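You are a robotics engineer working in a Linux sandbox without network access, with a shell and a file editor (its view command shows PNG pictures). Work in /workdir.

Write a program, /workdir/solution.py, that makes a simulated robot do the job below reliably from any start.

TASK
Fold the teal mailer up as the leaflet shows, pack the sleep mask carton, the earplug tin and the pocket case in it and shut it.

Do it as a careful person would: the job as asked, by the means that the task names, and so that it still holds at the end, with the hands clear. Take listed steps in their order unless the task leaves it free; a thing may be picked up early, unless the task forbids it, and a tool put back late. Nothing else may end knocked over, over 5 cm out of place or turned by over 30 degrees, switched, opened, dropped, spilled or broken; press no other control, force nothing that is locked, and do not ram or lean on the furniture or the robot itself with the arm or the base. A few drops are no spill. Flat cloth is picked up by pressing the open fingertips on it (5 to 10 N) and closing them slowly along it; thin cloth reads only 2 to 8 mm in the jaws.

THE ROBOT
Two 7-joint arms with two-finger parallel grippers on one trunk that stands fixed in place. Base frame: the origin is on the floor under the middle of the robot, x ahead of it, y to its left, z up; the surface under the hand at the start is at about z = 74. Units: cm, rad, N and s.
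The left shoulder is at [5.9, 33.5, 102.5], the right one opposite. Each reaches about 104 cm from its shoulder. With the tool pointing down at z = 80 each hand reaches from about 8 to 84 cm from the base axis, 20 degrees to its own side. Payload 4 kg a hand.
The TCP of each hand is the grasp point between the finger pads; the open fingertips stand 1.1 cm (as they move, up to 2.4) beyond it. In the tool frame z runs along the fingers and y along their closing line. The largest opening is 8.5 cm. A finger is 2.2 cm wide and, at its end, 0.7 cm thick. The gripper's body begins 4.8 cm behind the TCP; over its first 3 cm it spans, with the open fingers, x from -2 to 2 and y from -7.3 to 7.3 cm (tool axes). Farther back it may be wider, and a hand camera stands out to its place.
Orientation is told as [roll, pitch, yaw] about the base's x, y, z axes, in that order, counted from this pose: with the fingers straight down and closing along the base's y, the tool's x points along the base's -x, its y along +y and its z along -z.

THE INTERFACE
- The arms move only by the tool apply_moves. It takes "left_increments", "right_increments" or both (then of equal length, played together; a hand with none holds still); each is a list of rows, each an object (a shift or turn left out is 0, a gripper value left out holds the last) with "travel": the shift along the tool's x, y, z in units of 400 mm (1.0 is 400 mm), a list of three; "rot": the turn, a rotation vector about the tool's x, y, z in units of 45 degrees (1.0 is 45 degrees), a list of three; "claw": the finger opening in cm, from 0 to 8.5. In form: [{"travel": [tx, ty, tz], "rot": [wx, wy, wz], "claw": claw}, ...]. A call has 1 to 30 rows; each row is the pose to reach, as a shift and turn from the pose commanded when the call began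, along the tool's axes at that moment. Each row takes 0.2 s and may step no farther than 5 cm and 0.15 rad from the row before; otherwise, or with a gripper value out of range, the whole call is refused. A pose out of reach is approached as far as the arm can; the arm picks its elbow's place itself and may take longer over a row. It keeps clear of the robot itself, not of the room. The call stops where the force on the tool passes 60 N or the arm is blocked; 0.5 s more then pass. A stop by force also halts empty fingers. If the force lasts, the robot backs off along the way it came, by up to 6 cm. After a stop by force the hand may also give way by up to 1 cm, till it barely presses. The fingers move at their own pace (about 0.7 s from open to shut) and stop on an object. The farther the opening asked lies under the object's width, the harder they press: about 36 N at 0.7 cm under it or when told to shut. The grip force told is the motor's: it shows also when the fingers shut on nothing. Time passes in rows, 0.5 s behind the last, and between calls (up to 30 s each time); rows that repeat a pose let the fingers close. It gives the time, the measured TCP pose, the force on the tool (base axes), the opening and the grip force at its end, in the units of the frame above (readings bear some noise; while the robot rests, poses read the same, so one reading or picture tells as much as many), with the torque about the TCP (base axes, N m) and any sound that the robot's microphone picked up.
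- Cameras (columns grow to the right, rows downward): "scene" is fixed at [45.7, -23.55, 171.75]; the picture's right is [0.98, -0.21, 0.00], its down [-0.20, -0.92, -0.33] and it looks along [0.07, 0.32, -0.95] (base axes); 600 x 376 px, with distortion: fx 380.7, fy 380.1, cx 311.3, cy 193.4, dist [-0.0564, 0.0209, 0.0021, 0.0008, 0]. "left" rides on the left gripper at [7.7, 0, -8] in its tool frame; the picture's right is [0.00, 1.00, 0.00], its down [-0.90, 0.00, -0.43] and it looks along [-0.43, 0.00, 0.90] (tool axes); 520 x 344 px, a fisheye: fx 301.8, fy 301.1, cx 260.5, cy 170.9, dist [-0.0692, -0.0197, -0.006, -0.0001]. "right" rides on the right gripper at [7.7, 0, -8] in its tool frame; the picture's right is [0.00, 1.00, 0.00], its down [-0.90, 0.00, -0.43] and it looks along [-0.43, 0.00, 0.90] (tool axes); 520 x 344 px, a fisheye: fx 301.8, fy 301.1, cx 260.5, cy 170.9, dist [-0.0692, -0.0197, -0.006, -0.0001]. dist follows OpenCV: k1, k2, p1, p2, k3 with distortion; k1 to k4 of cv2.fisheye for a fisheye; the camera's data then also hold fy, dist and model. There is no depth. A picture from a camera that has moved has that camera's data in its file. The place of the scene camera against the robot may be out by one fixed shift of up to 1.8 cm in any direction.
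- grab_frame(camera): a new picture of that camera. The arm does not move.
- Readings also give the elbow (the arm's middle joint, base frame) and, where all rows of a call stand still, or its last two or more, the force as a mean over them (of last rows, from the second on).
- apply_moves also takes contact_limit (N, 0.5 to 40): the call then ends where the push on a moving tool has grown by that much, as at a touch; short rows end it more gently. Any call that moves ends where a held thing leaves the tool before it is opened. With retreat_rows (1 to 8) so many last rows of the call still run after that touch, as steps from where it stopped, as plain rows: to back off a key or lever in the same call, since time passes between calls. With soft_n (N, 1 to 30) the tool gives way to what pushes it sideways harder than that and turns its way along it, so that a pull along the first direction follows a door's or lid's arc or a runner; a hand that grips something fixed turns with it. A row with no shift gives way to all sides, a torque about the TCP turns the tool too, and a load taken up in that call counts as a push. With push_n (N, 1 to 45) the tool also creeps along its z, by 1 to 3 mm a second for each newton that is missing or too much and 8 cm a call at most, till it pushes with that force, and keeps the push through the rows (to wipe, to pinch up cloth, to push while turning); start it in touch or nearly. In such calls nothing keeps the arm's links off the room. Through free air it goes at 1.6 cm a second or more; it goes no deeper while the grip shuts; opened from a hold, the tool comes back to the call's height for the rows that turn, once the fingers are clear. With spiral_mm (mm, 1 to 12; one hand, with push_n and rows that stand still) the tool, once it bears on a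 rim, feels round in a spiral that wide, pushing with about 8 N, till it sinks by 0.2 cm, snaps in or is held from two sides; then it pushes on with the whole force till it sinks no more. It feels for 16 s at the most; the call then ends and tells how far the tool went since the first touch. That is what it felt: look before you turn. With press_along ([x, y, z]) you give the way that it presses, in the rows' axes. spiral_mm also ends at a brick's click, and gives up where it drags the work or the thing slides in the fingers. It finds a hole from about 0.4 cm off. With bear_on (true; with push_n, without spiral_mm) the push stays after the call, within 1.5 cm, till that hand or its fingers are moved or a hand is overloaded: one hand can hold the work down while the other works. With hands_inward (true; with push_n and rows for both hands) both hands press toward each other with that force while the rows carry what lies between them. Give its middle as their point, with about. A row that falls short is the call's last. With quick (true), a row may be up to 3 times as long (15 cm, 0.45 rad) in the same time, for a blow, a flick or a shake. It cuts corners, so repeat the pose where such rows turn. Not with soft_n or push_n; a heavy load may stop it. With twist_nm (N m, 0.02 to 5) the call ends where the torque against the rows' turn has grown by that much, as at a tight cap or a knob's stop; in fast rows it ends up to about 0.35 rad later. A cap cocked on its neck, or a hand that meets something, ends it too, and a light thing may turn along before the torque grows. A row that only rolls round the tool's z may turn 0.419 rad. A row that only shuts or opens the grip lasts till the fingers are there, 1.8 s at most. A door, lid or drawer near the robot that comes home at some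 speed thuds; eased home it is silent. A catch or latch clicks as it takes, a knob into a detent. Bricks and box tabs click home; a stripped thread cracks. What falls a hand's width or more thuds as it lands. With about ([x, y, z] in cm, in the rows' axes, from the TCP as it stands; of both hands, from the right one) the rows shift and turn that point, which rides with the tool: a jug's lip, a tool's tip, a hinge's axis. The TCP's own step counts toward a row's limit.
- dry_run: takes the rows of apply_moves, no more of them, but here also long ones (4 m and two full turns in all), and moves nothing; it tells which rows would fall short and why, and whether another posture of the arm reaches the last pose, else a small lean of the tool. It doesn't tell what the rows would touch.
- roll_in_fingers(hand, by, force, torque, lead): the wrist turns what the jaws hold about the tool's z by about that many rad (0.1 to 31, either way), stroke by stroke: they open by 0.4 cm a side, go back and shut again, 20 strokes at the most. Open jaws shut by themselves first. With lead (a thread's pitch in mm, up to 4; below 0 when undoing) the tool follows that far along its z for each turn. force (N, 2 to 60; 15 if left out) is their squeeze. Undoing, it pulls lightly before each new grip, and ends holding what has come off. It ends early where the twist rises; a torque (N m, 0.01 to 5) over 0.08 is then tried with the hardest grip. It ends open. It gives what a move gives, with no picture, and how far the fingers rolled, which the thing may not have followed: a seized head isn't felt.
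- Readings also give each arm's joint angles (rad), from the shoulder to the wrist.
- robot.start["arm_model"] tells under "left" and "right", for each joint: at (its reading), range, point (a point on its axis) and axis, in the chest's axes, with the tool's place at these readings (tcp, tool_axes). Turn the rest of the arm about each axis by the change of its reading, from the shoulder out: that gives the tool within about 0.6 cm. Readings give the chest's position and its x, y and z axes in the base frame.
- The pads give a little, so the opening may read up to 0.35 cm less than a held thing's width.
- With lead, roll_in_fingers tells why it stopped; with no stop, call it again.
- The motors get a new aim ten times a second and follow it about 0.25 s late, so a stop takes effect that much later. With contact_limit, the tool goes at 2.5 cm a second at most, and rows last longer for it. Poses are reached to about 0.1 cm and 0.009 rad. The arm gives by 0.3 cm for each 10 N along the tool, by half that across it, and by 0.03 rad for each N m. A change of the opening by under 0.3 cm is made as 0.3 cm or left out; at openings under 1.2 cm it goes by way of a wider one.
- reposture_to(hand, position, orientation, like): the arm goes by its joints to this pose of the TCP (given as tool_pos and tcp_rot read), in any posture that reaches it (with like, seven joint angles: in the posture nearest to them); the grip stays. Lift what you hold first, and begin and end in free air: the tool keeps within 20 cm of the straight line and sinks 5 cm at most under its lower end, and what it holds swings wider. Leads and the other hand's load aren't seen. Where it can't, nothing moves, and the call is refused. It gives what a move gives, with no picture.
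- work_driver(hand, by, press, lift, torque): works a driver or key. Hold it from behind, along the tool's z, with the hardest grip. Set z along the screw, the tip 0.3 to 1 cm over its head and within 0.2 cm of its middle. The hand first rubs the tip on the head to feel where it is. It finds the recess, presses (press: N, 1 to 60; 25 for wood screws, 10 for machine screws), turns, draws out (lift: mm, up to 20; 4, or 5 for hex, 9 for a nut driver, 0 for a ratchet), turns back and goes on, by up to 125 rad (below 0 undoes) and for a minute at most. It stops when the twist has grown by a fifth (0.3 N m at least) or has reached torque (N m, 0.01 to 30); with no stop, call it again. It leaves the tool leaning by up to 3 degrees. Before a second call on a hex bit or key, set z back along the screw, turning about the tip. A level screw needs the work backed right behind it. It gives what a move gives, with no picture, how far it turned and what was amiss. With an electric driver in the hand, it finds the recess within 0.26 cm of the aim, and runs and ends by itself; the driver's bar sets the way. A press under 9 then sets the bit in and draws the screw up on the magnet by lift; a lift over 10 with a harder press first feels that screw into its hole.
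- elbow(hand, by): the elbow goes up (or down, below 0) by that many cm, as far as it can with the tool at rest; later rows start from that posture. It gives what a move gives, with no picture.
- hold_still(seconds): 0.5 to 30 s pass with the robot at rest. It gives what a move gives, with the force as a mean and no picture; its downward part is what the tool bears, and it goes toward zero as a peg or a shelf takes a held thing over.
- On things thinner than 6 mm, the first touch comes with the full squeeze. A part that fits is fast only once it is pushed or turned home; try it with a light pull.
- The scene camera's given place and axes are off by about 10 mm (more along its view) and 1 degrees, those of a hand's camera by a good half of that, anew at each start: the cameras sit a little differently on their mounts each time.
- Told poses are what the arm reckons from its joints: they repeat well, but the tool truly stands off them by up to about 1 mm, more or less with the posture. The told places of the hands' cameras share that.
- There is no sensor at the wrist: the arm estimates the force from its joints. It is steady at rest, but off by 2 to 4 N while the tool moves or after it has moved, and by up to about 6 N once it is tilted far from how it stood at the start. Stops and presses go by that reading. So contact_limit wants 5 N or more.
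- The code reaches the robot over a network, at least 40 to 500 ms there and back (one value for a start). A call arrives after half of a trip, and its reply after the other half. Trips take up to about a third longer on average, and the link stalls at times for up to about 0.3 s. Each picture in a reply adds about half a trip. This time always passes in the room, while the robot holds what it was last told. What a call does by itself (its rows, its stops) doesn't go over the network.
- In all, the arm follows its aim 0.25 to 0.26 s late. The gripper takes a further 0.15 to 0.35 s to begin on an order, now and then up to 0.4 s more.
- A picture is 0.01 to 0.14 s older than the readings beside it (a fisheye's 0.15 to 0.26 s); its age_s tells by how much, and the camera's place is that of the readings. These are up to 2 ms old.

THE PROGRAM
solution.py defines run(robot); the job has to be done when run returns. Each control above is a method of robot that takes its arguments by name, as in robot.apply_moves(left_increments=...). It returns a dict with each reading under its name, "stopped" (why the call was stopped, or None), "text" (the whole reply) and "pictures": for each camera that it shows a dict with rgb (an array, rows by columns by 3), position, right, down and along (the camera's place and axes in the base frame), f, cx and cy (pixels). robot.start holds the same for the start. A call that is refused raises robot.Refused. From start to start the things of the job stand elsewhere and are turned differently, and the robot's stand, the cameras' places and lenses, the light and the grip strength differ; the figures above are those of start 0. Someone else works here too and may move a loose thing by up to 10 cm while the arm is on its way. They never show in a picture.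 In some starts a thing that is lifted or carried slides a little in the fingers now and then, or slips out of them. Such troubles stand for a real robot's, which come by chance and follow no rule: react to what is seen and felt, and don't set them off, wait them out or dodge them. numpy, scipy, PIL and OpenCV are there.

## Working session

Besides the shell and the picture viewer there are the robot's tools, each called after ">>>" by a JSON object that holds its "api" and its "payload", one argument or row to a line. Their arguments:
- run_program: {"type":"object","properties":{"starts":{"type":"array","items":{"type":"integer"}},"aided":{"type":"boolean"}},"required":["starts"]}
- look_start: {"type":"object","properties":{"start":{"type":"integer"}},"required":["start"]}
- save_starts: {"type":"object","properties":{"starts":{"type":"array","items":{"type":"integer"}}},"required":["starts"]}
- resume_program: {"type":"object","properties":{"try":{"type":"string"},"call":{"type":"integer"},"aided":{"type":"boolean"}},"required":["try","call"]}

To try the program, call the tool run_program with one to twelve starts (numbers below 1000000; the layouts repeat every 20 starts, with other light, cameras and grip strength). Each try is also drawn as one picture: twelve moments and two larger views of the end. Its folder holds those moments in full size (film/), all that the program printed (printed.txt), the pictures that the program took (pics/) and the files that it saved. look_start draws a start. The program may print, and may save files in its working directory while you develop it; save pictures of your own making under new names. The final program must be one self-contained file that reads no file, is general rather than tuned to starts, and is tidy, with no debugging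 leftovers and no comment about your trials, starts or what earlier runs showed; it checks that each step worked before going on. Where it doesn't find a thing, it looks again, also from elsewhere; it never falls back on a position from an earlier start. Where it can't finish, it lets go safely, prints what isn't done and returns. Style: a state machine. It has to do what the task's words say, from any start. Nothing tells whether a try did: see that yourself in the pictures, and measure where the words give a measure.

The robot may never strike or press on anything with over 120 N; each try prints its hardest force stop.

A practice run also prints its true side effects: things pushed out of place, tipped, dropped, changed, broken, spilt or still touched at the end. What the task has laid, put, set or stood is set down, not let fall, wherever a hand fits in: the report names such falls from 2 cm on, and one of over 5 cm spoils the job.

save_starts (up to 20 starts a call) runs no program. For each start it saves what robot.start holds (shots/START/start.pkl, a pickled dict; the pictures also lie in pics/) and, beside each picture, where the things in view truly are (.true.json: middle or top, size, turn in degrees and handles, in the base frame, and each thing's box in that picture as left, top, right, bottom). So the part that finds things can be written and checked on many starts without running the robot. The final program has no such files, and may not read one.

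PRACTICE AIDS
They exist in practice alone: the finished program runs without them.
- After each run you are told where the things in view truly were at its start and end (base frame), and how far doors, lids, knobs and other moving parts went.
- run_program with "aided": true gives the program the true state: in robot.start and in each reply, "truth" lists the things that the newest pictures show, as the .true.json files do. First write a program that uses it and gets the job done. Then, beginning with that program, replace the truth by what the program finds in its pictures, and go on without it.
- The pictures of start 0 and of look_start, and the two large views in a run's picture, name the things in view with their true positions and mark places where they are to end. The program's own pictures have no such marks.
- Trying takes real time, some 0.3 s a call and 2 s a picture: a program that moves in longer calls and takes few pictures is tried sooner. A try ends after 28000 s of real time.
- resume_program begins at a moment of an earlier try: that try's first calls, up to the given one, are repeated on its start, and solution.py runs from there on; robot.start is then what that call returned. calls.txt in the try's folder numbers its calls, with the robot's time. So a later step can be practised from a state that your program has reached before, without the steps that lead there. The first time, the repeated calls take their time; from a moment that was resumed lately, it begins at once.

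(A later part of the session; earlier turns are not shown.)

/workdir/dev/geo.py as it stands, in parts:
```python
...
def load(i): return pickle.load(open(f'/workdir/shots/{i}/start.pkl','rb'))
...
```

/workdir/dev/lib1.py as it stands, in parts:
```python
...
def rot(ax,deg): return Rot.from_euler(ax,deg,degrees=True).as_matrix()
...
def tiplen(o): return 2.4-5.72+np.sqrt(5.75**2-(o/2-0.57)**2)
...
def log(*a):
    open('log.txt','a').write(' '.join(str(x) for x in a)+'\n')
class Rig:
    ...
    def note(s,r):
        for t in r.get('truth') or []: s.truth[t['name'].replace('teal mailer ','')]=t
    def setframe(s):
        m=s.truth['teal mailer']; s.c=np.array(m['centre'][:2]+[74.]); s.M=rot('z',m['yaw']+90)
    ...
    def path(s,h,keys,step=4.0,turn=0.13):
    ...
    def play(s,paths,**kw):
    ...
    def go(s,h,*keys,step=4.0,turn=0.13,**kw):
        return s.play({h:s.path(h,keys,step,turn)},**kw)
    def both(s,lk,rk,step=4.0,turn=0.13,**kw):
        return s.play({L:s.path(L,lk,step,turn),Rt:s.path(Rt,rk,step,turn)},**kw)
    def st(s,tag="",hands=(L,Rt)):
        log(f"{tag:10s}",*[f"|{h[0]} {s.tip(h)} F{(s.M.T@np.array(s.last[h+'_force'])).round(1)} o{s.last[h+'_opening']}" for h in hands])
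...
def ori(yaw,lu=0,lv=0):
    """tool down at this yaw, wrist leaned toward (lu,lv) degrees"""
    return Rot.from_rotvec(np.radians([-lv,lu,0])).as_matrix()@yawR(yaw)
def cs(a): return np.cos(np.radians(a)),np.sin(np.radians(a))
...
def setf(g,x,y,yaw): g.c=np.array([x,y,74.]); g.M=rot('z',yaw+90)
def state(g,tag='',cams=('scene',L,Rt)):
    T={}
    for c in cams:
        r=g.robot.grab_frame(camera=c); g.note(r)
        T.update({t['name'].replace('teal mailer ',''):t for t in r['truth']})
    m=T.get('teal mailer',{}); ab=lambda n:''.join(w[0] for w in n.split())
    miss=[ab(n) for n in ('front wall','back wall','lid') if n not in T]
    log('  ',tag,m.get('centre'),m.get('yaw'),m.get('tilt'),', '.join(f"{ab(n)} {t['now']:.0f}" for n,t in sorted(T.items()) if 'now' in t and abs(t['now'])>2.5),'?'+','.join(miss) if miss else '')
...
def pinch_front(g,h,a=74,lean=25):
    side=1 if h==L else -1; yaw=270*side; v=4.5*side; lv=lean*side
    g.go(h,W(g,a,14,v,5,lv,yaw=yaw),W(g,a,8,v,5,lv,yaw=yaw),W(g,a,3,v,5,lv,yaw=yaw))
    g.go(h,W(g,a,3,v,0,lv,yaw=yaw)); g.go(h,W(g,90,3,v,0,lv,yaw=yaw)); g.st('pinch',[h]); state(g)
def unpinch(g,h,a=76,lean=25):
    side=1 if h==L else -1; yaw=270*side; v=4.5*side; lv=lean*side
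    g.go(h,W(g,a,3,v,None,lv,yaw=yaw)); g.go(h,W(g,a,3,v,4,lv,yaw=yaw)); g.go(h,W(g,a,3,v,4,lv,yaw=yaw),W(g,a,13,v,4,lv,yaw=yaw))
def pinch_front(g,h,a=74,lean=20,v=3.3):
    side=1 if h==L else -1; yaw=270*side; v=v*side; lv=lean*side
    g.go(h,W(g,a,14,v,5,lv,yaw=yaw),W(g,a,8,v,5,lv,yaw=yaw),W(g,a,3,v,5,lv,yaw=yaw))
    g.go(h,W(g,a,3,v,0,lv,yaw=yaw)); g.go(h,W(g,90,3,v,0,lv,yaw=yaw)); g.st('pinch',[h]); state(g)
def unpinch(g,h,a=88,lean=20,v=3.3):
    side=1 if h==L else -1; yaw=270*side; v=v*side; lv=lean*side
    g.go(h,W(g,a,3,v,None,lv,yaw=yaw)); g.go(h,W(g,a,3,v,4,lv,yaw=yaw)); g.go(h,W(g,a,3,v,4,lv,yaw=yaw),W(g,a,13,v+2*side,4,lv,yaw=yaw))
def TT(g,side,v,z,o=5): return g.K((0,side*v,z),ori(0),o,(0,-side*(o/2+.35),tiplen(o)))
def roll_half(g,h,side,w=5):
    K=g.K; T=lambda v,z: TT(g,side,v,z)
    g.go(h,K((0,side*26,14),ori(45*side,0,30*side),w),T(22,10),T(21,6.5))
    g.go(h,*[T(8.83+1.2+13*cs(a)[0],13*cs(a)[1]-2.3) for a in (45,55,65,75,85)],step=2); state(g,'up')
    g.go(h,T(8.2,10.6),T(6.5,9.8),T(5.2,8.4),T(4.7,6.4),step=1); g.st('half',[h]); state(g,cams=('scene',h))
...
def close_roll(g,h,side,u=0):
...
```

View /workdir/runs/035_start11/film.png

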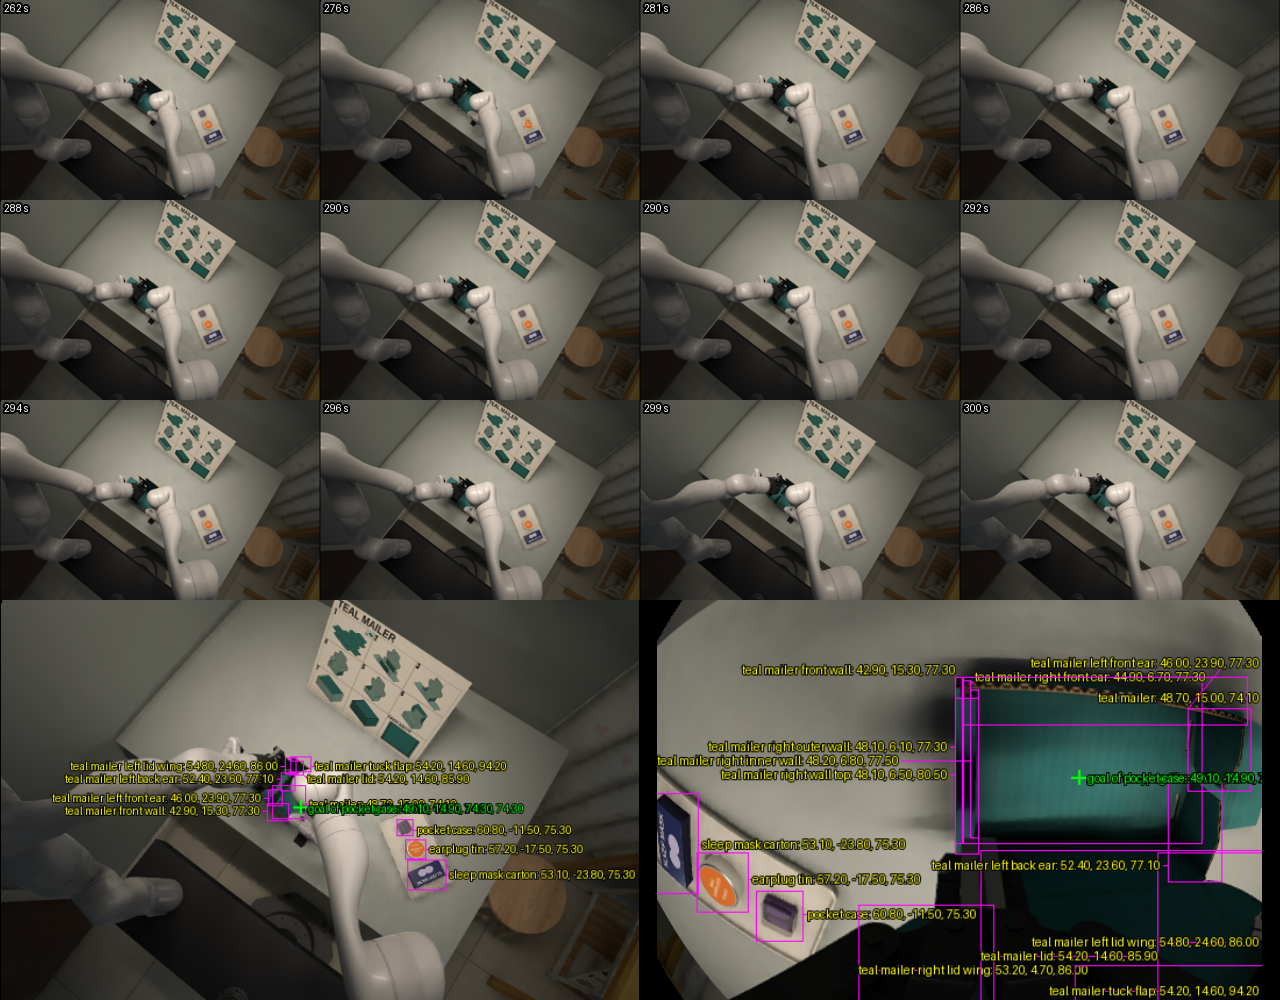

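```bash
cd /workdir && python3 -c "
import json
for t in json.load(open('shots/11/pics/000_scene.true.json')): 
    if 'mailer' not in t['name'] or t['name'] in('teal mailer','teal mailer left inner wall','teal mailer left outer wall','teal mailer left wall top'): print({k:v for k,v in t.items() if k!='box'})
" | cut -c1-420
cat >> dev/lib1.py <<'EOF'
def raise_side(g,h,hold,side,amax=102):
    K=g.K; R=ori(90*side,0,65*side); base=g.cmd[hold]
    def P(a,r=10.8):
        c,s=cs(a); return K((0,side*(8.83+r*c+0.9*s),0.135+r*s-0.9*c),R,0)
    g.play({hold:g.path(hold,[(base[0]+[0,0,6.5],base[1])],step=1.5),h:g.path(h,[K((0,side*26,9),R,0)])})
    g.go(h,K((0,side*25,2.6),R),K((0,side*19.3,2.6),R)); state(g,'under')
    g.go(hold,base+(None,),step=1.5); state(g,'down')
    g.go(h,*[P(a) for a in np.linspace(25,60,4)],step=2); state(g,'60')
    g.go(h,*[P(a) for a in np.linspace(70,amax,4)],step=2); g.st('top'); state(g,'102')
    g.go(h,*[P(a) for a in np.linspace(90,30,7)],K((0,side*26,9),R),step=2); state(g,'rest')
EOF
cat > dev/exp.py <<'EOF'
def main(robot):
    g=Rig(robot); setf(g,48.7,15.0,-94); K=g.K
    g.both([K((-4,14,20),ori(240,0,20),0),K((0,24,16),ori(180,0,30),0),K((0,26,12),ori(90,0,50),0)],[K((-3,-12,18),ori(-60,0,-10),0),K((-6,-10,18),ori(-270,0,-20),5)])
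    state(g); g.setframe()
    pinch_front(g,Rt,88); g.setframe()
    raise_side(g,L,Rt,1)
    roll_half(g,L,1)
    unpinch(g,Rt); state(g,'let go')
    g.go(L,TT(g,1,4.7,5),TT(g,1,4.7,3.5),step=1); g.st('3.5'); state(g)
    g.go(L,K((0,8.48-0.8,2.2),ori(0),3,(0,0,tiplen(3))),step=1); g.st('o3'); state(g)
    close_roll(g,L,1,-0.5)
EOF
cat dev/lib1.py dev/exp.py > solution.py
```

```text
Traceback (most recent call last):
  File "<string>", line 4, in <module>
    if 'mailer' not in t['name'] or t['name'] in('teal mailer','teal mailer left inner wall','teal mailer left outer wall','teal mailer left wall top'): print({k:v for k,v in t.items() if k!='box'})
                       ~^^^^^^^^
TypeError: string indices must be integers, not 'str'
```

>>> {"api": "resume_program", "payload": {
  "try": "035_start11",
  "call": 277,
  "aided": true
}}

```text
start 11: the program ran to its end; ended at 383 s after 85 calls; force stops 0; side effects: order box left side is still touched; order box left inner is still touched; picture: runs/038_start11/film.png
truly, at the start (base frame, cm): teal mailer middle [48.5, 13.8, 74.1], turned -94.0 degrees; sleep mask carton middle [53.1, -23.8, 75.3], turned 148.0 degrees; teal mailer inside top [48.9, 13.8, 74.3], turned -94.0 degrees; earplug tin middle [57.2, -17.5, 75.3], turned 136.0 degrees; pocket case middle [60.8, -11.5, 75.3], turned 152.0 degrees; teal mailer left outer wall middle [49.4, 25.8, 74.1], turned to -0.0 degrees (shut 90.0, open 0.0); teal mailer left wall top middle [49.6, 29.3, 74.1], turned to 0.0 degrees (shut 90.0, open 0.0); teal mailer left back ear middle [57.9, 24.2, 74.1], turned to 0.0 degrees (shut 90.0, open 0.0); teal mailer left front ear middle [40.6, 25.4, 74.1], turned to -0.0 degrees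 (shut 90.0, open 0.0); teal mailer back wall middle [57.3, 13.2, 74.1], turned to -0.0 degrees (shut 90.0, open 0.0); order tray middle [57.0, -17.9, 74.5], turned 146.0 degrees; teal mailer left inner wall middle [49.9, 32.7, 74.1], turned to 0.0 degrees (shut 90.0, open 0.0); teal mailer front wall middle [39.7, 14.5, 74.1], turned to 0.0 degrees (shut 90.0, open 0.0); teal mailer left lid wing middle [66.6, 22.5, 74.1], turned to 0.0 degrees (shut 90.0, open 0.0); teal mailer lid middle [65.9, 12.5, 74.1], turned to -0.0 degrees (shut 90.0, open 0.0); teal mailer right outer wall middle [47.6, 1.9, 74.1], turned to -0.0 degrees (shut 90.0, open 0.0)
truly, at the end (base frame, cm): teal mailer middle [48.4, 15.7, 81.2], turned -94.0 degrees; sleep mask carton middle [53.1, -23.8, 75.3], turned 148.0 degrees; teal mailer inside top [48.8, 15.6, 81.3], turned -94.0 degrees; earplug tin middle [57.2, -17.5, 75.3], turned 136.0 degrees; pocket case middle [60.8, -11.5, 75.3], turned 152.0 degrees; teal mailer left outer wall middle [49.0, 23.6, 86.3], turned to 89.0 degrees (shut 90.0, open 0.0); teal mailer left inner wall middle [48.9, 22.4, 86.2], turned to 89.1 degrees (shut 90.0, open 0.0); teal mailer left wall top middle [48.9, 22.6, 89.3], turned to 79.7 degrees (shut 90.0, open 0.0); teal mailer left front ear middle [45.7, 23.5, 86.1], turned to 89.4 degrees (shut 90.0, open 0.0); teal mailer right wall top middle [47.7, 6.0, 85.5], turned to 80.5 degrees (shut 90.0, open 0.0); teal mailer right front ear middle [44.5, 7.0, 82.3], turned to 89.5 degrees (shut 90.0, open 0.0); teal mailer front wall middle [42.6, 15.4, 84.2], turned to 88.4 degrees (shut 90.0, open 0.0); teal mailer right inner wall middle [47.8, 7.1, 82.6], turned to 98.7 degrees (shut 90.0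, open 0.0); teal mailer right outer wall middle [47.7, 6.4, 82.3], turned to 89.6 degrees (shut 90.0, open 0.0); teal mailer left lid wing middle [54.8, 22.4, 94.9], turned to 0.0 degrees (shut 90.0, open 0.0); teal mailer back wall middle [54.0, 14.6, 84.3], turned to 89.3 degrees (shut 90.0, open 0.0)
truly, parts that move: teal mailer left outer wall turns from 90 (shut) to 0 (open) degrees: -0 at the start, -0 to 90.4 on the way, 89 at the end; teal mailer left wall top turns from 90 (shut) to 0 (open) degrees: 0 at the start, 0 to 99.7 on the way, 79.7 at the end; teal mailer left back ear turns from 90 (shut) to 0 (open) degrees: 0 at the start, 0 to 91.1 on the way, 90 at the end; teal mailer left front ear turns from 90 (shut) to 0 (open) degrees: -0 at the start, -0 to 90 on the way, 89.4 at the end; teal mailer back wall turns from 90 (shut) to 0 (open) degrees: -0 at the start, -0 to 91.2 on the way, 89.3 at the end; teal mailer left inner wall turns from 90 (shut) to 0 (open) degrees: 0 at the start, 0 to 89.1 on the way, 89.1 at the end; teal mailer front wall turns from 90 (shut) to 0 (open) degrees: 0 at the start, 0 to 89.8 on the way, 88.4 at the end; teal mailer left lid wing turns from 90 (shut) to 0 (open) degrees: 0 at the start, 0 to 0 on the way, 0 at the end
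```

```bash
cd /workdir && dev/lg
```

```text
runs/038_start11
    [48.7, 15.0, 74.1] -94.0 0 fw 88, rbe 90, rfe 90, riw 99, rlw 8, row 90, rwt 81 ?bw
pinch      |r [-5.65 -3.36  3.11] F[-3.9  2.3 -0.1] o0.27
    [48.7, 15.0, 74.2] -94.0 0 bw 91, fw 90, lbe 81, lfe 85, rbe 90, rfe 90, riw 99, rlw 8, row 90, rwt 81 
   under [48.6, 14.9, 80.6] -94.0 0 bw 91, fw 90, lfe 85, rbe 90, riw 99, rlw 8, row 90, rwt 81 
   down [48.7, 15.0, 74.2] -94.0 0 bw 91, fw 90, lbe 82, lfe 85, liw 5, low 15, lwt 6, rbe 90, riw 99, row 90, rwt 81 
   60 [48.6, 15.0, 74.2] -94.0 0 fw 90, lbe 86, lfe 87, liw 5, low 56, lwt 6, rbe 90, riw 99, row 90, rwt 81 ?bw,l
top        |l [-0.02  7.5  10.95] F[-1.9 -1.   0.9] o0.0 |r [-5.67 -3.4   3.12] F[-1.4 -1.1  1.4] o0.27
   102 [48.7, 14.9, 74.2] -94.0 0 fw 90, lbe 90, lfe 90, liw 9, low 90, lwt 10, rbe 90, riw 99, row 90, rwt 81 ?bw,l
   rest [48.6, 15.0, 74.2] -94.0 0 bw 89, fw 90, lfe 86, rbe 90, riw 99, rlw 8, row 90, rwt 81 
   up [48.7, 15.0, 74.2] -94.0 0 fw 90, lbe 89, lfe 89, liw 3, low 82, lwt 4, rbe 90, rfe 90, riw 99, row 90, rwt 81 ?bw,l
half       |l [0.02 7.46 6.18] F[-1.1 -0.7  1.7] o5.05
    [48.7, 14.9, 74.2] -94.0 0 fw 90, lbe 90, lfe 90, liw 11, low 90, lwt 82, rfe 90, riw 99, row 90, rwt 81 ?bw,l
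   let go [48.6, 15.0, 74.1] -94.0 0 bw 89, fw 88, lbe 90, lfe 90, liw 9, low 90, lwt 84, rfe 90, rwt 80 
3.5        |l [0.   7.44 3.22] F[-0.6 -2.4  2.4] o5.09 |r [-6.13 -5.32 13.1 ] F[-3.9  1.1 -1.8] o3.99
    [48.6, 15.1, 74.1] -94.0 0 bw 89, fw 88, lbe 90, lfe 90, liw 32, low 90, lwt 100, rfe 90, riw 99, rlw 8, rwt 80 
o3         |l [0.06 7.67 2.3 ] F[-0.8  1.1  3.2] o3.04 |r [-6.13 -5.32 13.1 ] F[-3.6  1.3 -1.7] o3.99
    [48.7, 15.2, 74.1] -94.0 0 bw 89, fw 88, lfe 90, liw 52, low 90, lwt 100, riw 99, rlw 8, rwt 80 
2.5 1.75   |l [-0.51  7.64  1.96] F[ 0.1 -1.5  3.5] o2.58
    [48.2, 15.0, 74.1] -94.0 0 bw 89, fw 88, lfe 90, liw 60, low 90, lwt 99, riw 99, rlw 8, rwt 80 
2.1 1.45   |l [-0.51  7.7   1.94] F[-2.  -2.3 10.2] o2.47
    [48.2, 15.0, 74.1] -94.0 0 bw 89, fw 88, lfe 90, liw 62, low 89, lwt 98, riw 99, rlw 8, rwt 80 
1.7 1.15   |l [-0.5   7.73  1.94] F[-3.2 -3.5 14.3] o2.36
    [48.2, 14.9, 74.1] -94.0 0 bw 89, fw 88, lfe 89, liw 67, low 89, lwt 95, riw 99, rlw 8, rwt 80 
1.3 0.85   |l [-0.49  7.8   1.95] F[-5.5 -4.3 21.4] o2.24
    [48.3, 14.9, 74.1] -94.0 0 bw 89, fw 88, lfe 89, liw 74, low 89, lwt 90, riw 99, rlw 8, rwt 80 
0 0.6      |l [-0.48  7.84  1.95] F[-6.1 -6.7 26.8] o2.2
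    [48.3, 15.0, 74.1] -94.0 0 bw 89, fw 88, lfe 89, liw 76, low 89, lwt 89, riw 99, rlw 8, rwt 80 
   open [48.4, 16.0, 74.2] -94.0 0 bw 89, fw 88, lfe 89, liw 69, low 89, lwt 88, riw 99, rlw 8, rwt 80 
6.5        |l [-0.46  8.18  6.52] F[ 0.3 -2.   0.6] o2.09
    [48.4, 16.0, 76.5] -94.0 15 bw 89, fw 88, lfe 89, liw 79, low 89, lwt 87, rfe 90, riw 99, rlw 8, rwt 80 
6.0        |l [-0.51  8.16  6.05] F[-0.5 -0.9  1.6] o2.05
    [48.4, 15.9, 76.2] -94.0 14 bw 89, fw 88, lfe 89, liw 80, low 89, lwt 86, rfe 90, rlw 8, rwt 80 
5.5        |l [-0.43  8.13  5.54] F[-1.  -1.2  1.7] o1.98
    [48.4, 15.7, 75.9] -94.0 12 bw 89, fw 88, lfe 89, liw 82, low 89, lwt 85, rfe 90, rlw 8, rwt 80 
   off [48.4, 15.7, 81.2] -94.0 13 bw 89, fw 88, lfe 89, liw 89, low 89, lwt 80, rfe 90, riw 99, row 90, rwt 80 ?l
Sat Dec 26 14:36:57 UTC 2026
```

```bash
cd /workdir && cat runs/030_start11/log.txt | cut -c1-150; echo; cat runs/034_start11/log.txt | cut -c1-150; cat runs/038_start11/calls.txt | tail -90 | cut -c1-60 | awk 'NR%1==0' | grep -v grab | tail -42 | tr '\n' ';'
```

```text
   above [48.5, 14.5, 74.1] -94.0 0 fw 84, lbe 81, lfe 85, rbe 100, rfe 90, riw 32, rlw 12, row 90, rwt 63 ?bw
touch      |l [5.91 8.78 6.6 ] F[-2.1 -2.1  1.2] o0.0
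    [48.5, 14.5, 74.1] -94.0 0 lbe 79, lfe 85, rbe 100, rfe 90, riw 32, rlw 12, row 90, rwt 63 ?fw,bw
drawn      |l [4.07 8.7  6.17] F[ 0.7 -2.8  7.7] o0.0
    [48.5, 14.5, 74.1] -94.0 0 bw 91, lbe 80, lfe 85, rbe 90, rfe 90, riw 29, rlw 11, row 90, rwt 67 ?fw
4.7 5      |r [ 0.03 -7.47  4.7 ] F[-2.6  1.8  5.7] o5.02
    [48.5, 14.5, 74.1] -94.0 0 bw 91, lbe 80, lfe 85, rfe 90, riw 44, rlw 10, row 90, rwt 75 ?fw
4.7 3.5    |r [-0.06 -7.55  3.15] F[-1.3  1.5  2.9] o5.02
    [48.5, 14.5, 74.1] -94.0 0 bw 91, fw 83, lbe 80, lfe 85, rfe 90, riw 55, rlw 10, row 90, rwt 82 ?l
o 3        |r [-0.05 -8.06  2.08] F[-2.1  3.5  1.6] o3.04
    [48.5, 14.5, 74.1] -94.0 0 bw 91, fw 84, lbe 79, lfe 85, rfe 90, riw 76, rlw 9, row 90, rwt 86 
o 1.8      |r [-0.08 -8.07  2.07] F[-0.1  4.9  0.5] o2.09
    [48.5, 14.4, 74.2] -94.0 0 bw 91, fw 83, lbe 77, lfe 85, rfe 89, riw 82, row 89, rwt 85 
o 1.2      |r [-0.   -8.47  2.23] F[-2.6  0.6  1.4] o1.56
    [48.5, 14.2, 74.2] -93.0 0 bw 91, fw 82, lbe 75, lfe 85, rfe 90, riw 100, row 89, rwt 73 
o 0        |r [-0.02 -8.66  2.15] F[-4.  -2.8  4. ] o0.91
    [48.6, 14.3, 74.2] -94.0 0 bw 91, fw 82, lbe 75, lfe 85, rfe 90, riw 111, row 90, rwt 69 
   open [48.6, 14.2, 74.3] -93.0 1 bw 91, lbe 75, lfe 85, rfe 89, riw 67, rlw 8, row 88, rwt 65 ?fw

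2.5 1.75   |r [ 0.04 -7.71  1.75] F[-1.3  0.8  2.6] o2.55
    [48.6, 14.5, 74.1] -94.0 0 bw 91, fw 84, lbe 79, lfe 85, rbe 90, rfe 90, riw 76, row 90, rwt 86 ?l
2.1 1.45   |r [ 0.04 -7.82  1.67] F[-2.7 -1.2  7.1] o2.24
    [48.6, 14.5, 74.1] -94.0 0 bw 91, lbe 79, lfe 85, rbe 90, rfe 90, riw 80, rlw 9, row 90, rwt 86 ?fw,l
1.7 1.15   |r [ 0.03 -7.91  1.68] F[-2.4 -1.2  9.9] o2.13
    [48.6, 14.5, 74.1] -94.0 0 bw 91, lbe 79, lfe 85, rbe 90, rfe 89, riw 84, rlw 9, row 89, rwt 83 ?fw,l
1.3 0.85   |r [ 0.07 -8.09  1.64] F[-3.2 -2.1 15.1] o1.71
    [48.6, 14.5, 74.1] -94.0 0 bw 91, lbe 79, lfe 85, rbe 90, rfe 90, riw 96, rlw 8, row 89, rwt 75 ?fw,l
0 0.6      |r [ 0.1  -8.23  1.54] F[-3.2 -0.6 17.6] o0.91
    [48.7, 14.7, 74.1] -94.0 0 lbe 83, lfe 85, rbe 90, rfe 90, riw 110, rlw 8, row 90, rwt 70 ?fw,bw
    [48.8, 15.0, 74.1] -94.0 0 fw 82, lbe 90, lfe 85, rbe 90, rfe 90, riw 109, row 90, rwt 70 ?bw
274 299.0 s apply_moves;278 307.2 s apply_moves;282 310.3 s apply_moves;283 312.1 s apply_moves;284 313.1 s apply_moves;288 316.0 s apply_moves;289 317.6 s apply_moves;293 320.6 s apply_moves;297 323.9 s apply_moves;301 327.3 s apply_moves;305 331.8 s apply_moves;309 337.2 s apply_moves;310 339.8 s apply_moves;314 343.7 s apply_moves;317 345.5 s apply_moves;318 347.1 s apply_moves;319 348.6 s apply_moves;323 351.4 s apply_moves;327 353.7 s apply_moves;331 357.9 s apply_moves;334 360.7 s apply_moves;337 363.4 s apply_moves;340 366.2 s apply_moves;343 368.8 s apply_moves;346 371.0 s apply_moves;349 373.7 s apply_moves;350 375.6 s apply_moves;353 377.5 s apply_moves;356 379.5 s apply_moves;359 381.5 s apply_moves;
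```

```bash
cd /workdir && for r in 031 033; do awk '/^def main/,0' runs/${r}_start11/solution.py; cat runs/${r}_start11/log.txt | cut -c1-130; done; python3 - <<'EOF'
import json
d=json.load(open('shots/11/pics/000_scene.true.json'))
print(type(d), list(d.keys()) if isinstance(d,dict) else '')
for k,v in d.items():
    if isinstance(v,list):
        for t in v:
            if isinstance(t,dict) and ('mailer' not in t['name'] or t['name'] in('teal mailer','teal mailer inside','teal mailer left inner wall','teal mailer left outer wall','teal mailer left wall top')): print({a:b for a,b in t.items() if a!='box'})
EOF
```

```text
def main(robot):
    g=Rig(robot); setf(g,48.55,14.35,-94); K=g.K
    p,R=g.cmd[Rt]
    g.go(Rt,(p,R,1.25)); g.st('1.25',[Rt]); state(g,cams=('scene',Rt))
    base=(p,R)
    for a in (2,4,6,8):
        g.go(Rt,turned(g,base,(0,-8.5,5.5),(-1,0,0),a),turn=0.006); g.st(f'lean {a}',[Rt]); state(g,cams=('scene',Rt))
    g.go(Rt,base,turn=0.01); state(g,cams=('scene',Rt))
    g.go(Rt,(p,R,3)); state(g,cams=('scene',Rt))
1.25       |r [-0.08 -8.34  2.12] F[-1.9 -0.2  2.7] o1.29
    [48.6, 14.3, 74.1] -94.0 0 bw 91, lbe 75, lfe 85, rbe 90, rfe 90, riw 107, rlw 8, row 90, rwt 69 ?fw,l
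lean 2     |r [-0.08 -8.44  2.14] F[-2.7  1.5  1.2] o1.33
    [48.6, 14.3, 74.2] -93.0 0 bw 91, lbe 75, lfe 85, rbe 90, rfe 90, riw 107, rlw 8, row 90, rwt 69 ?fw,l
lean 4     |r [-0.13 -8.51  2.15] F[-1.   2.3  1.3] o1.37
    [48.6, 14.3, 74.2] -94.0 0 bw 91, lbe 75, lfe 85, rbe 90, rfe 90, riw 108, rlw 8, row 90, rwt 70 ?fw,l
lean 6     |r [-0.06 -8.63  2.1 ] F[-0.3  1.9  2.6] o1.44
    [48.6, 14.3, 74.2] -93.0 0 bw 91, lbe 75, lfe 85, rbe 90, rfe 90, riw 109, rlw 8, row 90, rwt 69 ?fw,l
lean 8     |r [-0.08 -8.8   2.13] F[0.4 2.  2. ] o1.41
    [48.6, 14.3, 74.2] -94.0 0 bw 91, lbe 75, lfe 85, rbe 90, rfe 90, riw 111, rlw 8, row 90, rwt 69 ?fw,l
   ! ['stopped in row 6 (right hand): the held thing left the tool; the commanded pose is now the measured one']
    [48.6, 14.3, 74.2] -93.0 0 bw 91, lbe 75, lfe 85, rbe 90, rfe 90, riw 110, rlw 8, row 90, rwt 69 ?fw,l
    [48.6, 14.2, 74.1] -93.0 0 fw 82, lbe 74, lfe 85, rbe 90, rfe 89, riw 96, rlw 8, row 89, rwt 68 ?bw,l
def main(robot):
    g=Rig(robot); setf(g,48.4,14.1,-94); K=g.K
    def F(v,z,o=3,lv=0): return K((0,-v,z),ori(0,0,lv),o,(0,o/2,tiplen(o)))
    g.go(Rt,F(8.0,2.15,3)); g.st('open',[Rt]); state(g,cams=('scene',Rt))
    g.go(Rt,F(7.4,2.15),F(7.4,1.6)); g.st('back',[Rt]); state(g,cams=('scene',Rt))
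    for v,z in ((7.7,1.6),(7.9,1.6),(8.1,1.6),(8.3,1.6),(8.5,1.6),(8.5,1.2),(8.5,0.8),(8.2,0.6)):
        g.go(Rt,F(v,z),step=0.1); g.st(f'{v} {z}',[Rt]); state(g,cams=(Rt,))
    g.go(Rt,F(6.5,0.6)); g.st('off',[Rt]); state(g,cams=(Rt,))
open       |r [-0.05 -9.4   2.22] F[-2.   3.7 -0.4] o3.04
    [48.4, 14.0, 74.2] -94.0 0 bw 82, fw 89, rbe 90, rfe 90, riw 112, rlw 13, row 90, rwt 64 ?l
back       |r [-0.   -8.86  1.66] F[-1.7  1.3  2.2] o3.04
    [48.4, 14.0, 74.2] -94.0 0 bw 82, fw 90, rbe 89, rfe 90, riw 107, rlw 13, row 90, rwt 64 ?l
7.7 1.6    |r [-0.04 -9.15  1.6 ] F[-1.5  1.3  0.8] o3.04
    [48.4, 14.0, 74.2] -94.0 0 bw 82, fw 90, rbe 90, rfe 90, riw 110, rlw 13, row 90, rwt 64 ?l
7.9 1.6    |r [-0.02 -9.31  1.6 ] F[-1.   1.   0.3] o3.04
    [48.4, 14.0, 74.2] -94.0 0 bw 82, fw 90, rbe 90, rfe 90, riw 112, rlw 13, row 90, rwt 64 ?l
8.1 1.6    |r [-0.01 -9.55  1.56] F[-1.4  1.7  0. ] o3.04
    [48.4, 14.0, 74.2] -94.0 0 bw 82, fw 90, rbe 90, rfe 90, riw 115, rlw 13, row 90, rwt 65 ?l
8.3 1.6    |r [-0.07 -9.71  1.64] F[-2.   3.6 -1.9] o3.04
    [48.4, 13.9, 74.2] -94.0 0 bw 82, fw 90, rbe 90, rfe 90, riw 115, rlw 13, row 90, rwt 65 ?l
8.5 1.6    |r [-0.08 -9.83  1.65] F[-2.3  5.1 -1.4] o3.08
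    [48.3, 13.8, 74.2] -94.0 0 bw 82, fw 89, rbe 90, rfe 90, riw 115, rlw 13, row 90, rwt 65 ?l
8.5 1.2    |r [-0.03 -9.8   1.46] F[-2.4  4.1  1.5] o3.08
    [48.4, 13.8, 74.2] -94.0 0 bw 82, fw 89, rbe 90, rfe 90, riw 115, rlw 13, row 90, rwt 65 ?l
8.5 0.8    |r [ 0.   -9.78  1.08] F[-2.6  3.9  3.7] o3.08
    [48.4, 13.9, 74.2] -94.0 0 bw 82, fw 90, rbe 90, rfe 90, riw 115, rlw 13, row 90, rwt 65 ?l
8.2 0.6    |r [ 0.01 -9.66  0.68] F[-1.6  2.8  4.1] o3.04
    [48.4, 13.9, 74.2] -95.0 0 bw 82, fw 90, rbe 90, rfe 90, riw 114, rlw 13, row 90, rwt 65 ?l
off        |r [-0.06 -8.04  0.63] F[-1.2  1.1  1.4] o3.04
    [48.4, 14.0, 74.2] -94.0 0 bw 82, fw 90, rbe 89, rfe 90, riw 103, rlw 13, row 89, rwt 60 ?l
<class 'dict'> ['time_s', 'things']
{'name': 'teal mailer', 'centre': [48.5, 13.8, 74.1], 'size': [17.6, 11.3, 0.3], 'yaw': -94.0, 'tilt': 0, 'foot_top_z': [74.0, 74.3]}
{'name': 'sleep mask carton', 'centre': [53.1, -23.8, 75.3], 'size': [9.5, 4.8, 1.8], 'yaw': 148.0, 'tilt': 0, 'foot_top_z': [74.4, 76.2]}
{'name': 'teal mailer inside', 'top': [48.9, 13.8, 74.3], 'size': [13.2, 8.6], 'yaw': -94.0}
{'name': 'earplug tin', 'centre': [57.2, -17.5, 75.3], 'size': [5.3, 5.3, 1.8], 'yaw': 136.0, 'tilt': 0, 'foot_top_z': [74.4, 76.2]}
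{'name': 'pocket case', 'centre': [60.8, -11.5, 75.3], 'size': [3.5, 3.5, 1.8], 'yaw': 152.0, 'tilt': 0, 'foot_top_z': [74.4, 76.2]}
{'name': 'teal mailer left outer wall', 'centre': [49.4, 25.8, 74.1], 'moves': 'turns', 'axis': [1.0, -0.07, 0.0], 'pivot': [49.1, 22.6, 74.1], 'now': -0.0, 'shut_open': [90.0, 0.0]}
{'name': 'teal mailer left wall top', 'centre': [49.6, 29.3, 74.1], 'moves': 'turns', 'axis': [1.0, -0.07, 0.0], 'pivot': [49.6, 28.9, 74.1], 'now': 0.0, 'shut_open': [90.0, 0.0]}
{'name': 'order tray', 'centre': [57.0, -17.9, 74.5], 'size': [14.0, 24.0, 1.1], 'yaw': 146.0, 'tilt': 0, 'foot_top_z': [74.0, 75.1]}
{'name': 'teal mailer left inner wall', 'centre': [49.9, 32.7, 74.1], 'handles': [[50.0, 35.0, 74.1]], 'moves': 'turns', 'axis': [1.0, -0.07, 0.0], 'pivot': [49.6, 29.6, 74.1], 'now': 0.0, 'shut_open': [90.0, 0.0]}
```

```bash
cd /workdir && cat > dev/exp.py <<'EOF'
def main(robot):
    g=Rig(robot); setf(g,48.7,15.2,-94); K=g.K; h=L; side=1
    def C(o,z): return K((0,side*(8.97-max(o,0.9)/2),z),ori(0),o,(0,0,tiplen(max(o,1))))
    for o,z in ((2.4,2.3),(1.9,2.35),(1.5,2.3),(1.2,2.1),(0,1.9),(0,1.6)):
        g.go(h,C(o,z),step=0.1); g.st(f'{o} {z}',[h]); state(g,cams=('scene',h))
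    g.go(h,K((0,side*8.5,2.2),ori(0),3)); state(g,'open',cams=('scene',h))
EOF
cat dev/lib1.py dev/exp.py > solution.py
```

```text
(no output)
```

>>> {"api": "resume_program", "payload": {
  "try": "038_start11",
  "call": 327,
  "aided": true
}}

```text
start 11: the program ran to its end; ended at 371 s after 21 calls; force stops 0; side effects: none; picture: runs/039_start11/film.png
truly, at the start (base frame, cm): teal mailer middle [48.5, 13.8, 74.1], turned -94.0 degrees; sleep mask carton middle [53.1, -23.8, 75.3], turned 148.0 degrees; teal mailer inside top [48.9, 13.8, 74.3], turned -94.0 degrees; earplug tin middle [57.2, -17.5, 75.3], turned 136.0 degrees; pocket case middle [60.8, -11.5, 75.3], turned 152.0 degrees; teal mailer left outer wall middle [49.4, 25.8, 74.1], turned to -0.0 degrees (shut 90.0, open 0.0); teal mailer left wall top middle [49.6, 29.3, 74.1], turned to 0.0 degrees (shut 90.0, open 0.0); teal mailer left back ear middle [57.9, 24.2, 74.1], turned to 0.0 degrees (shut 90.0, open 0.0); teal mailer left front ear middle [40.6, 25.4, 74.1], turned to -0.0 degrees (shut 90.0, open 0.0); teal mailer back wall middle [57.3, 13.2, 74.1], turned to -0.0 degrees (shut 90.0, open 0.0); order tray middle [57.0, -17.9, 74.5], turned 146.0 degrees; teal mailer left inner wall middle [49.9, 32.7, 74.1], turned to 0.0 degrees (shut 90.0, open 0.0); teal mailer front wall middle [39.7, 14.5, 74.1], turned to 0.0 degrees (shut 90.0, open 0.0); teal mailer left lid wing middle [66.6, 22.5, 74.1], turned to 0.0 degrees (shut 90.0, open 0.0); teal mailer lid middle [65.9, 12.5, 74.1], turned to -0.0 degrees (shut 90.0, open 0.0); teal mailer right outer wall middle [47.6, 1.9, 74.1], turned to -0.0 degrees (shut 90.0, open 0.0)
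truly, at the end (base frame, cm): teal mailer middle [48.7, 15.2, 74.1], turned -94.0 degrees; sleep mask carton middle [53.1, -23.8, 75.3], turned 148.0 degrees; teal mailer inside top [49.1, 15.2, 74.3], turned -94.0 degrees; earplug tin middle [57.2, -17.5, 75.3], turned 136.0 degrees; pocket case middle [60.8, -11.5, 75.3], turned 152.0 degrees; teal mailer left inner wall middle [49.2, 23.3, 77.5], turned to 99.4 degrees (shut 90.0, open 0.0); teal mailer left outer wall middle [49.3, 24.0, 77.3], turned to 89.6 degrees (shut 90.0, open 0.0); teal mailer left wall top middle [49.3, 23.7, 80.5], turned to 79.8 degrees (shut 90.0, open 0.0); teal mailer left back ear middle [52.4, 23.5, 77.2], turned to 89.5 degrees (shut 90.0, open 0.0); teal mailer left front ear middle [46.0, 23.9, 77.2], turned to 89.5 degrees (shut 90.0, open 0.0); teal mailer left lid wing middle [55.2, 24.8, 86.0], turned to 0.0 degrees (shut 90.0, open 0.0); teal mailer back wall middle [54.4, 14.8, 77.3], turned to 89.2 degrees (shut 90.0, open 0.0); teal mailer front wall middle [42.9, 15.6, 77.3], turned to 88.1 degrees (shut 90.0, open 0.0); teal mailer right wall top middle [48.1, 6.7, 80.5], turned to 80.5 degrees (shut 90.0, open 0.0); teal mailer lid middle [54.6, 14.8, 85.9], turned to -0.8 degrees (shut 90.0, open 0.0); teal mailer right lid wing middle [53.5, 4.8, 86.0], turned to 8.3 degrees (shut 90.0, open 0.0)
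truly, parts that move: teal mailer left outer wall turns from 90 (shut) to 0 (open) degrees: -0 at the start, -0 to 90.4 on the way, 89.6 at the end; teal mailer left wall top turns from 90 (shut) to 0 (open) degrees: 0 at the start, 0 to 99.7 on the way, 79.8 at the end; teal mailer left back ear turns from 90 (shut) to 0 (open) degrees: 0 at the start, 0 to 90 on the way, 89.5 at the end; teal mailer left front ear turns from 90 (shut) to 0 (open) degrees: -0 at the start, -0 to 90 on the way, 89.5 at the end; teal mailer back wall turns from 90 (shut) to 0 (open) degrees: -0 at the start, -0 to 91.2 on the way, 89.2 at the end; teal mailer left inner wall turns from 90 (shut) to 0 (open) degrees: 0 at the start, 0 to 105.3 on the way, 99.4 at the end; teal mailer front wall turns from 90 (shut) to 0 (open) degrees: 0 at the start, 0 to 89.8 on the way, 88.1 at the end; teal mailer left lid wing turns from 90 (shut) to 0 (open) degrees: 0 at the start, 0 to 0 on the way, 0 at the end
```

```bash
cd /workdir && dev/lg
```

```text
runs/039_start11
2.4 2.3    |l [0.01 7.68 2.17] F[-1.5 -1.5  2.8] o2.47
    [48.6, 15.2, 74.1] -94.0 0 bw 89, fw 88, lbe 90, lfe 90, liw 60, low 90, lwt 99, rfe 90, rwt 80 
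1.9 2.35   |l [-0.02  7.99  2.23] F[-1.1 -1.8  0.5] o2.32
    [48.6, 15.3, 74.2] -94.0 0 bw 89, fw 88, lbe 89, lfe 89, liw 65, low 89, lwt 97, rfe 90, rwt 80 
1.5 2.3    |l [-0.03  8.12  2.26] F[-0.2 -2.4  2.4] o2.17
    [48.7, 15.4, 74.1] -94.0 0 bw 89, fw 88, lbe 89, lfe 89, liw 74, low 89, lwt 90, rfe 90, rwt 80 
1.2 2.1    |l [-0.01  8.18  2.29] F[-1.4 -3.9  7.2] o1.98
    [48.7, 15.3, 74.1] -94.0 0 bw 89, fw 88, lbe 89, lfe 89, liw 82, low 89, lwt 84, rfe 90, rwt 80 
0 1.9      |l [0.   8.25 2.32] F[-1.2 -3.7 11.1] o1.79
    [48.7, 15.3, 74.1] -94.0 0 bw 89, fw 88, lbe 89, lfe 89, liw 89, low 89, lwt 80, rfe 90, rwt 80 
0 1.6      |l [0.04 8.35 2.28] F[-3.4 -2.6 18.8] o1.52
    [48.7, 15.1, 74.1] -94.0 0 bw 89, fw 88, lbe 90, lfe 90, liw 105, low 90, lwt 75, rfe 90, rwt 80 
   open [48.7, 15.2, 74.1] -94.0 0 bw 89, fw 88, lbe 90, lfe 90, liw 99, low 90, lwt 80, rfe 90, rwt 80 
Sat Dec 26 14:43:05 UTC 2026
```

```bash
cd /workdir && tail -2 runs/039_start11/calls.txt && cat >> dev/lib1.py <<'EOF'
def state(g,tag='',cams=('scene',L,Rt)):
    T={}
    for c in cams:
        r=g.robot.grab_frame(camera=c); g.note(r)
        if 'heard' in r['text']: log('   !',[l for l in r['text'].split('\n') if 'heard' in l])
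        T.update({t['name'].replace('teal mailer ',''):t for t in r['truth']})
    m=T.get('teal mailer',{}); ab=lambda n:''.join(w[0] for w in n.split())
    only=getattr(g,'only',None)
    log('  ',tag,m.get('centre'),m.get('yaw'),m.get('tilt'),', '.join(f"{ab(n)} {t['now']:.0f}" for n,t in sorted(T.items()) if 'now' in t and (abs(t['now'])>2.5 if only is None else ab(n) in only)))
def pinch_lid(g,h,lean=25,a=0):
    side=1 if h==L else -1; R=ori(270*side,0,lean*side)
    def P(back,o): return g.K(np.array([5.65,side*5.3,16.1])-R[:,2]*back,R,o)
    g.go(h,P(12,5),P(0,5)); g.go(h,P(0,0)); g.st('lid',[h]); state(g)
def unpinch_lid(g,h):
    p,R=g.cmd[h]; g.go(h,(p,R,5)); p,R=g.cmd[h]; g.go(h,(p,R,5),(p-R[:,2]*12,R,5))
def wing(g,h,side,emax,rho=4.0,z=13.0,e0=0):
    def P(e,gap=0):
        R=rot('z',side*np.interp(e,[70,150],[0,25]))@ori(90*side,0,65*side)
        c,s=cs(e); t=0.135+0.6*abs(c)+0.45*abs(s)+gap
        return g.K((5.65-rho*s+t*c,side*(7.7+rho*c+t*s),z),R,0)
    p=P(e0,1.8); away=g.M@np.array([0,side*5.,0]); R=p[1]
    g.go(h,(p[0]+away+[0,0,3],R,0),(p[0]+away,R,0),p,*[P(e) for e in np.linspace(e0,80,7)],step=3); g.st('80'); state(g)
    g.go(h,*[P(e) for e in np.linspace(90,emax,7)],step=3); g.st('max'); state(g)
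    p=P(50); g.go(h,*[P(e) for e in np.linspace(emax-15,50,6)],(p[0]+away+[0,0,4],R,0)); state(g,'rest')
EOF
cat > dev/exp.py <<'EOF'
def main(robot):
    g=Rig(robot); setf(g,48.7,15.2,-94); K=g.K; h=L; side=1; u=-0.5
    g.only=('liw','lwt')
    g.go(h,K((u,side*8.5,8),ori(0),3),K((u,side*8.2,8),ori(0),0)); 
    g.go(h,K((u,side*8.2,5.5),ori(0),0),step=0.3); g.st('press',[h]); state(g,cams=('scene',h))
    g.go(h,K((u,side*8.2,11),ori(0),0)); state(g,'off')
    g.only=('l','llw','rlw','tf','bw')
    g.both([K((-4,16,22),ori(0),0),K((0,26,20),ori(90,0,50),0)],[K((-5,-10,30),ori(-270,0,-25),5)])
    pinch_lid(g,Rt)
    wing(g,L,1,168)
    g.go(L,K((2,20,28),ori(180,0,40),5))
    unpinch_lid(g,Rt)
    g.both([K((5,13,29),ori(270,0,25),5)],[K((2,-20,28),ori(-180,0,-40),0),K((6,-26,20),ori(-90,0,-50),0)]); state(g); g.setframe()
    pinch_lid(g,L)
    wing(g,Rt,-1,168)
    unpinch_lid(g,L); state(g)
EOF
cat dev/lib1.py dev/exp.py > solution.py
```

```text
347 370.8 s grab_frame
348 371.2 s grab_frame
```

>>> {"api": "resume_program", "payload": {
  "try": "039_start11",
  "call": 348,
  "aided": true
}}

```text
start 11: the program ran to its end; ended at 385 s after 10 calls; force stops 0; side effects: none; picture: runs/040_start11/film.png
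truly, at the start (base frame, cm): teal mailer middle [48.5, 13.8, 74.1], turned -94.0 degrees; sleep mask carton middle [53.1, -23.8, 75.3], turned 148.0 degrees; teal mailer inside top [48.9, 13.8, 74.3], turned -94.0 degrees; earplug tin middle [57.2, -17.5, 75.3], turned 136.0 degrees; pocket case middle [60.8, -11.5, 75.3], turned 152.0 degrees; teal mailer left outer wall middle [49.4, 25.8, 74.1], turned to -0.0 degrees (shut 90.0, open 0.0); teal mailer left wall top middle [49.6, 29.3, 74.1], turned to 0.0 degrees (shut 90.0, open 0.0); teal mailer left back ear middle [57.9, 24.2, 74.1], turned to 0.0 degrees (shut 90.0, open 0.0); teal mailer left front ear middle [40.6, 25.4, 74.1], turned to -0.0 degrees (shut 90.0, open 0.0); teal mailer back wall middle [57.3, 13.2, 74.1], turned to -0.0 degrees (shut 90.0, open 0.0); order tray middle [57.0, -17.9, 74.5], turned 146.0 degrees; teal mailer left inner wall middle [49.9, 32.7, 74.1], turned to 0.0 degrees (shut 90.0, open 0.0); teal mailer front wall middle [39.7, 14.5, 74.1], turned to 0.0 degrees (shut 90.0, open 0.0); teal mailer left lid wing middle [66.6, 22.5, 74.1], turned to 0.0 degrees (shut 90.0, open 0.0); teal mailer lid middle [65.9, 12.5, 74.1], turned to -0.0 degrees (shut 90.0, open 0.0); teal mailer right outer wall middle [47.6, 1.9, 74.1], turned to -0.0 degrees (shut 90.0, open 0.0)
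truly, at the end (base frame, cm): teal mailer middle [48.7, 15.2, 74.1], turned -94.0 degrees; sleep mask carton middle [53.1, -23.8, 75.3], turned 148.0 degrees; teal mailer inside top [49.1, 15.2, 74.3], turned -94.0 degrees; earplug tin middle [57.2, -17.5, 75.3], turned 136.0 degrees; pocket case middle [60.8, -11.5, 75.3], turned 152.0 degrees; teal mailer tuck flap middle [54.8, 14.8, 94.2], turned to -0.0 degrees (shut 90.0, open 0.0); teal mailer right lid wing middle [53.5, 4.8, 86.0], turned to 8.3 degrees (shut 90.0, open 0.0); teal mailer left lid wing middle [55.2, 24.8, 86.0], turned to 0.0 degrees (shut 90.0, open 0.0); teal mailer lid middle [54.6, 14.8, 85.9], turned to -0.8 degrees (shut 90.0, open 0.0); teal mailer right wall top middle [48.1, 6.7, 80.5], turned to 80.5 degrees (shut 90.0, open 0.0); teal mailer left wall top middle [49.3, 23.7, 80.4], turned to 93.0 degrees (shut 90.0, open 0.0); teal mailer left outer wall middle [49.3, 24.0, 77.3], turned to 89.6 degrees (shut 90.0, open 0.0); teal mailer left inner wall middle [49.2, 23.3, 77.3], turned to 86.3 degrees (shut 90.0, open 0.0); teal mailer right inner wall middle [48.1, 7.1, 77.5], turned to 98.8 degrees (shut 90.0, open 0.0); teal mailer right outer wall middle [48.1, 6.4, 77.3], turned to 89.6 degrees (shut 90.0, open 0.0); teal mailer right front ear middle [44.9, 6.9, 77.2], turned to 89.5 degrees (shut 90.0, open 0.0)
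truly, parts that move: teal mailer left outer wall turns from 90 (shut) to 0 (open) degrees: -0 at the start, -0 to 90.4 on the way, 89.6 at the end; teal mailer left wall top turns from 90 (shut) to 0 (open) degrees: 0 at the start, 0 to 99.5 on the way, 93 at the end; teal mailer left back ear turns from 90 (shut) to 0 (open) degrees: 0 at the start, 0 to 89.5 on the way, 89.5 at the end; teal mailer left front ear turns from 90 (shut) to 0 (open) degrees: -0 at the start, -0 to 90 on the way, 89.5 at the end; teal mailer back wall turns from 90 (shut) to 0 (open) degrees: -0 at the start, -0 to 89.3 on the way, 89.3 at the end; teal mailer left inner wall turns from 90 (shut) to 0 (open) degrees: 0 at the start, 0 to 105.3 on the way, 86.3 at the end; teal mailer front wall turns from 90 (shut) to 0 (open) degrees: 0 at the start, 0 to 89.1 on the way, 89.1 at the end; teal mailer left lid wing turns from 90 (shut) to 0 (open) degrees: 0 at the start, 0 to 0 on the way, 0 at the end
```

```bash
cd /workdir && dev/lg
```

```text
runs/040_start11
   ! ['heard: click, click']
press      |l [-0.48  8.12  6.49] F[-3.2 -0.9 20.6] o0.0
    [48.7, 15.2, 74.1] -94.0 0 liw 86, lwt 94
   off [48.7, 15.2, 74.1] -94.0 0 liw 86, lwt 93
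   ! ['right hand out of reach, approached as far as the arm can: row 2 (row 2: joint 6, 7 at its end (1 is at the shoulder); short by 2.4 cm and 0.017 rad)']
Traceback (most recent call last):
  File "solution.py", line 79, in run
    try: main(robot)
         ~~~~^^^^^^^
  File "solution.py", line 317, in main
    pinch_lid(g,Rt)
    ~~~~~~~~~^^^^^^
  File "solution.py", line 297, in pinch_lid
    g.go(h,P(12,5),P(0,5)); g.go(h,P(0,0)); g.st('lid',[h]); state(g)
    ~~~~^^^^^^^^^^^^^^^^^^
  File "solution.py", line 64, in go
    return s.play({h:s.path(h,keys,step,turn)},**kw)
           ~~~~~~^^^^^^^^^^^^^^^^^^^^^^^^^^^^^^^^^^^
  File "solution.py", line 62, in play
    if any('out of reach' in l or 'short' in l for l in extra): raise Stop()
                                                                ^^^^^^^^^^^^
<run_path>.Stop

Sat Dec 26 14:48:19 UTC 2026
```

```bash
cd /workdir && cat dev/kin.py; grep -v grab runs/040_start11/calls.txt | tail -5
```

```text
import numpy as np
from scipy.spatial.transform import Rotation as Rot
from geo import load
def rodr(a,t):
    K=np.array([[0,-a[2],a[1]],[a[2],0,-a[0]],[-a[1],a[0],0]]); return np.eye(3)+np.sin(t)*K+(1-np.cos(t))*K@K
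class Arm:
    def __init__(s,m,chest):
        s.at=np.array(m['at']); s.lim=np.array(m['range']); s.pt=np.array(m['point'])+chest
        s.ax=np.array(m['axis']); s.ax/=np.linalg.norm(s.ax,axis=1)[:,None]; s.tcp=np.array(m['tcp'])+chest; s.R=np.array(m['tool_axes']).T
    def fk(s,q):
        R=np.eye(3); t=np.zeros(3); P=[];A=[]
        for i in range(7):
            P.append(R@s.pt[i]+t); A.append(R@s.ax[i])
            Q=rodr(s.ax[i],q[i]-s.at[i]); t=t+R@(s.pt[i]-Q@s.pt[i]); R=R@Q
        return R@s.tcp+t,R@s.R,np.array(P),np.array(A)
    def ik(s,p,R,q0,n=60,pref=None,clip=True):
        q=np.array(q0,float)
        for k in range(n):
            t,Q,P,A=s.fk(q)
            e=np.r_[(p-t)/30,Rot.from_matrix(R@Q.T).as_rotvec()]
            J=np.vstack([np.cross(A,t-P).T/30,A.T])
            Ji=J.T@np.linalg.inv(J@J.T+1e-4*np.eye(6)); d=Ji@e
            if pref is not None: d+=(np.eye(7)-Ji@J)@(pref(q))*(k<n-8)
            elif np.linalg.norm(e)<1e-4: break
            q+=d*min(1,0.4/max(abs(d).max(),1e-9))
            if clip: q=np.clip(q,s.lim[:,0],s.lim[:,1])
        t,Q,P,A=s.fk(q)
        return q,np.linalg.norm(p-t)+30*Rot.from_matrix(R@Q.T).magnitude(),P
S=load(0); ARM={h:Arm(S['arm_model'][h],np.array(S['chest position'])) for h in ('left','right')}
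349 373.2 s apply_moves
350 375.8 s apply_moves
353 377.7 s apply_moves
357 383.3 s apply_moves
358 385.2 s apply_moves
```

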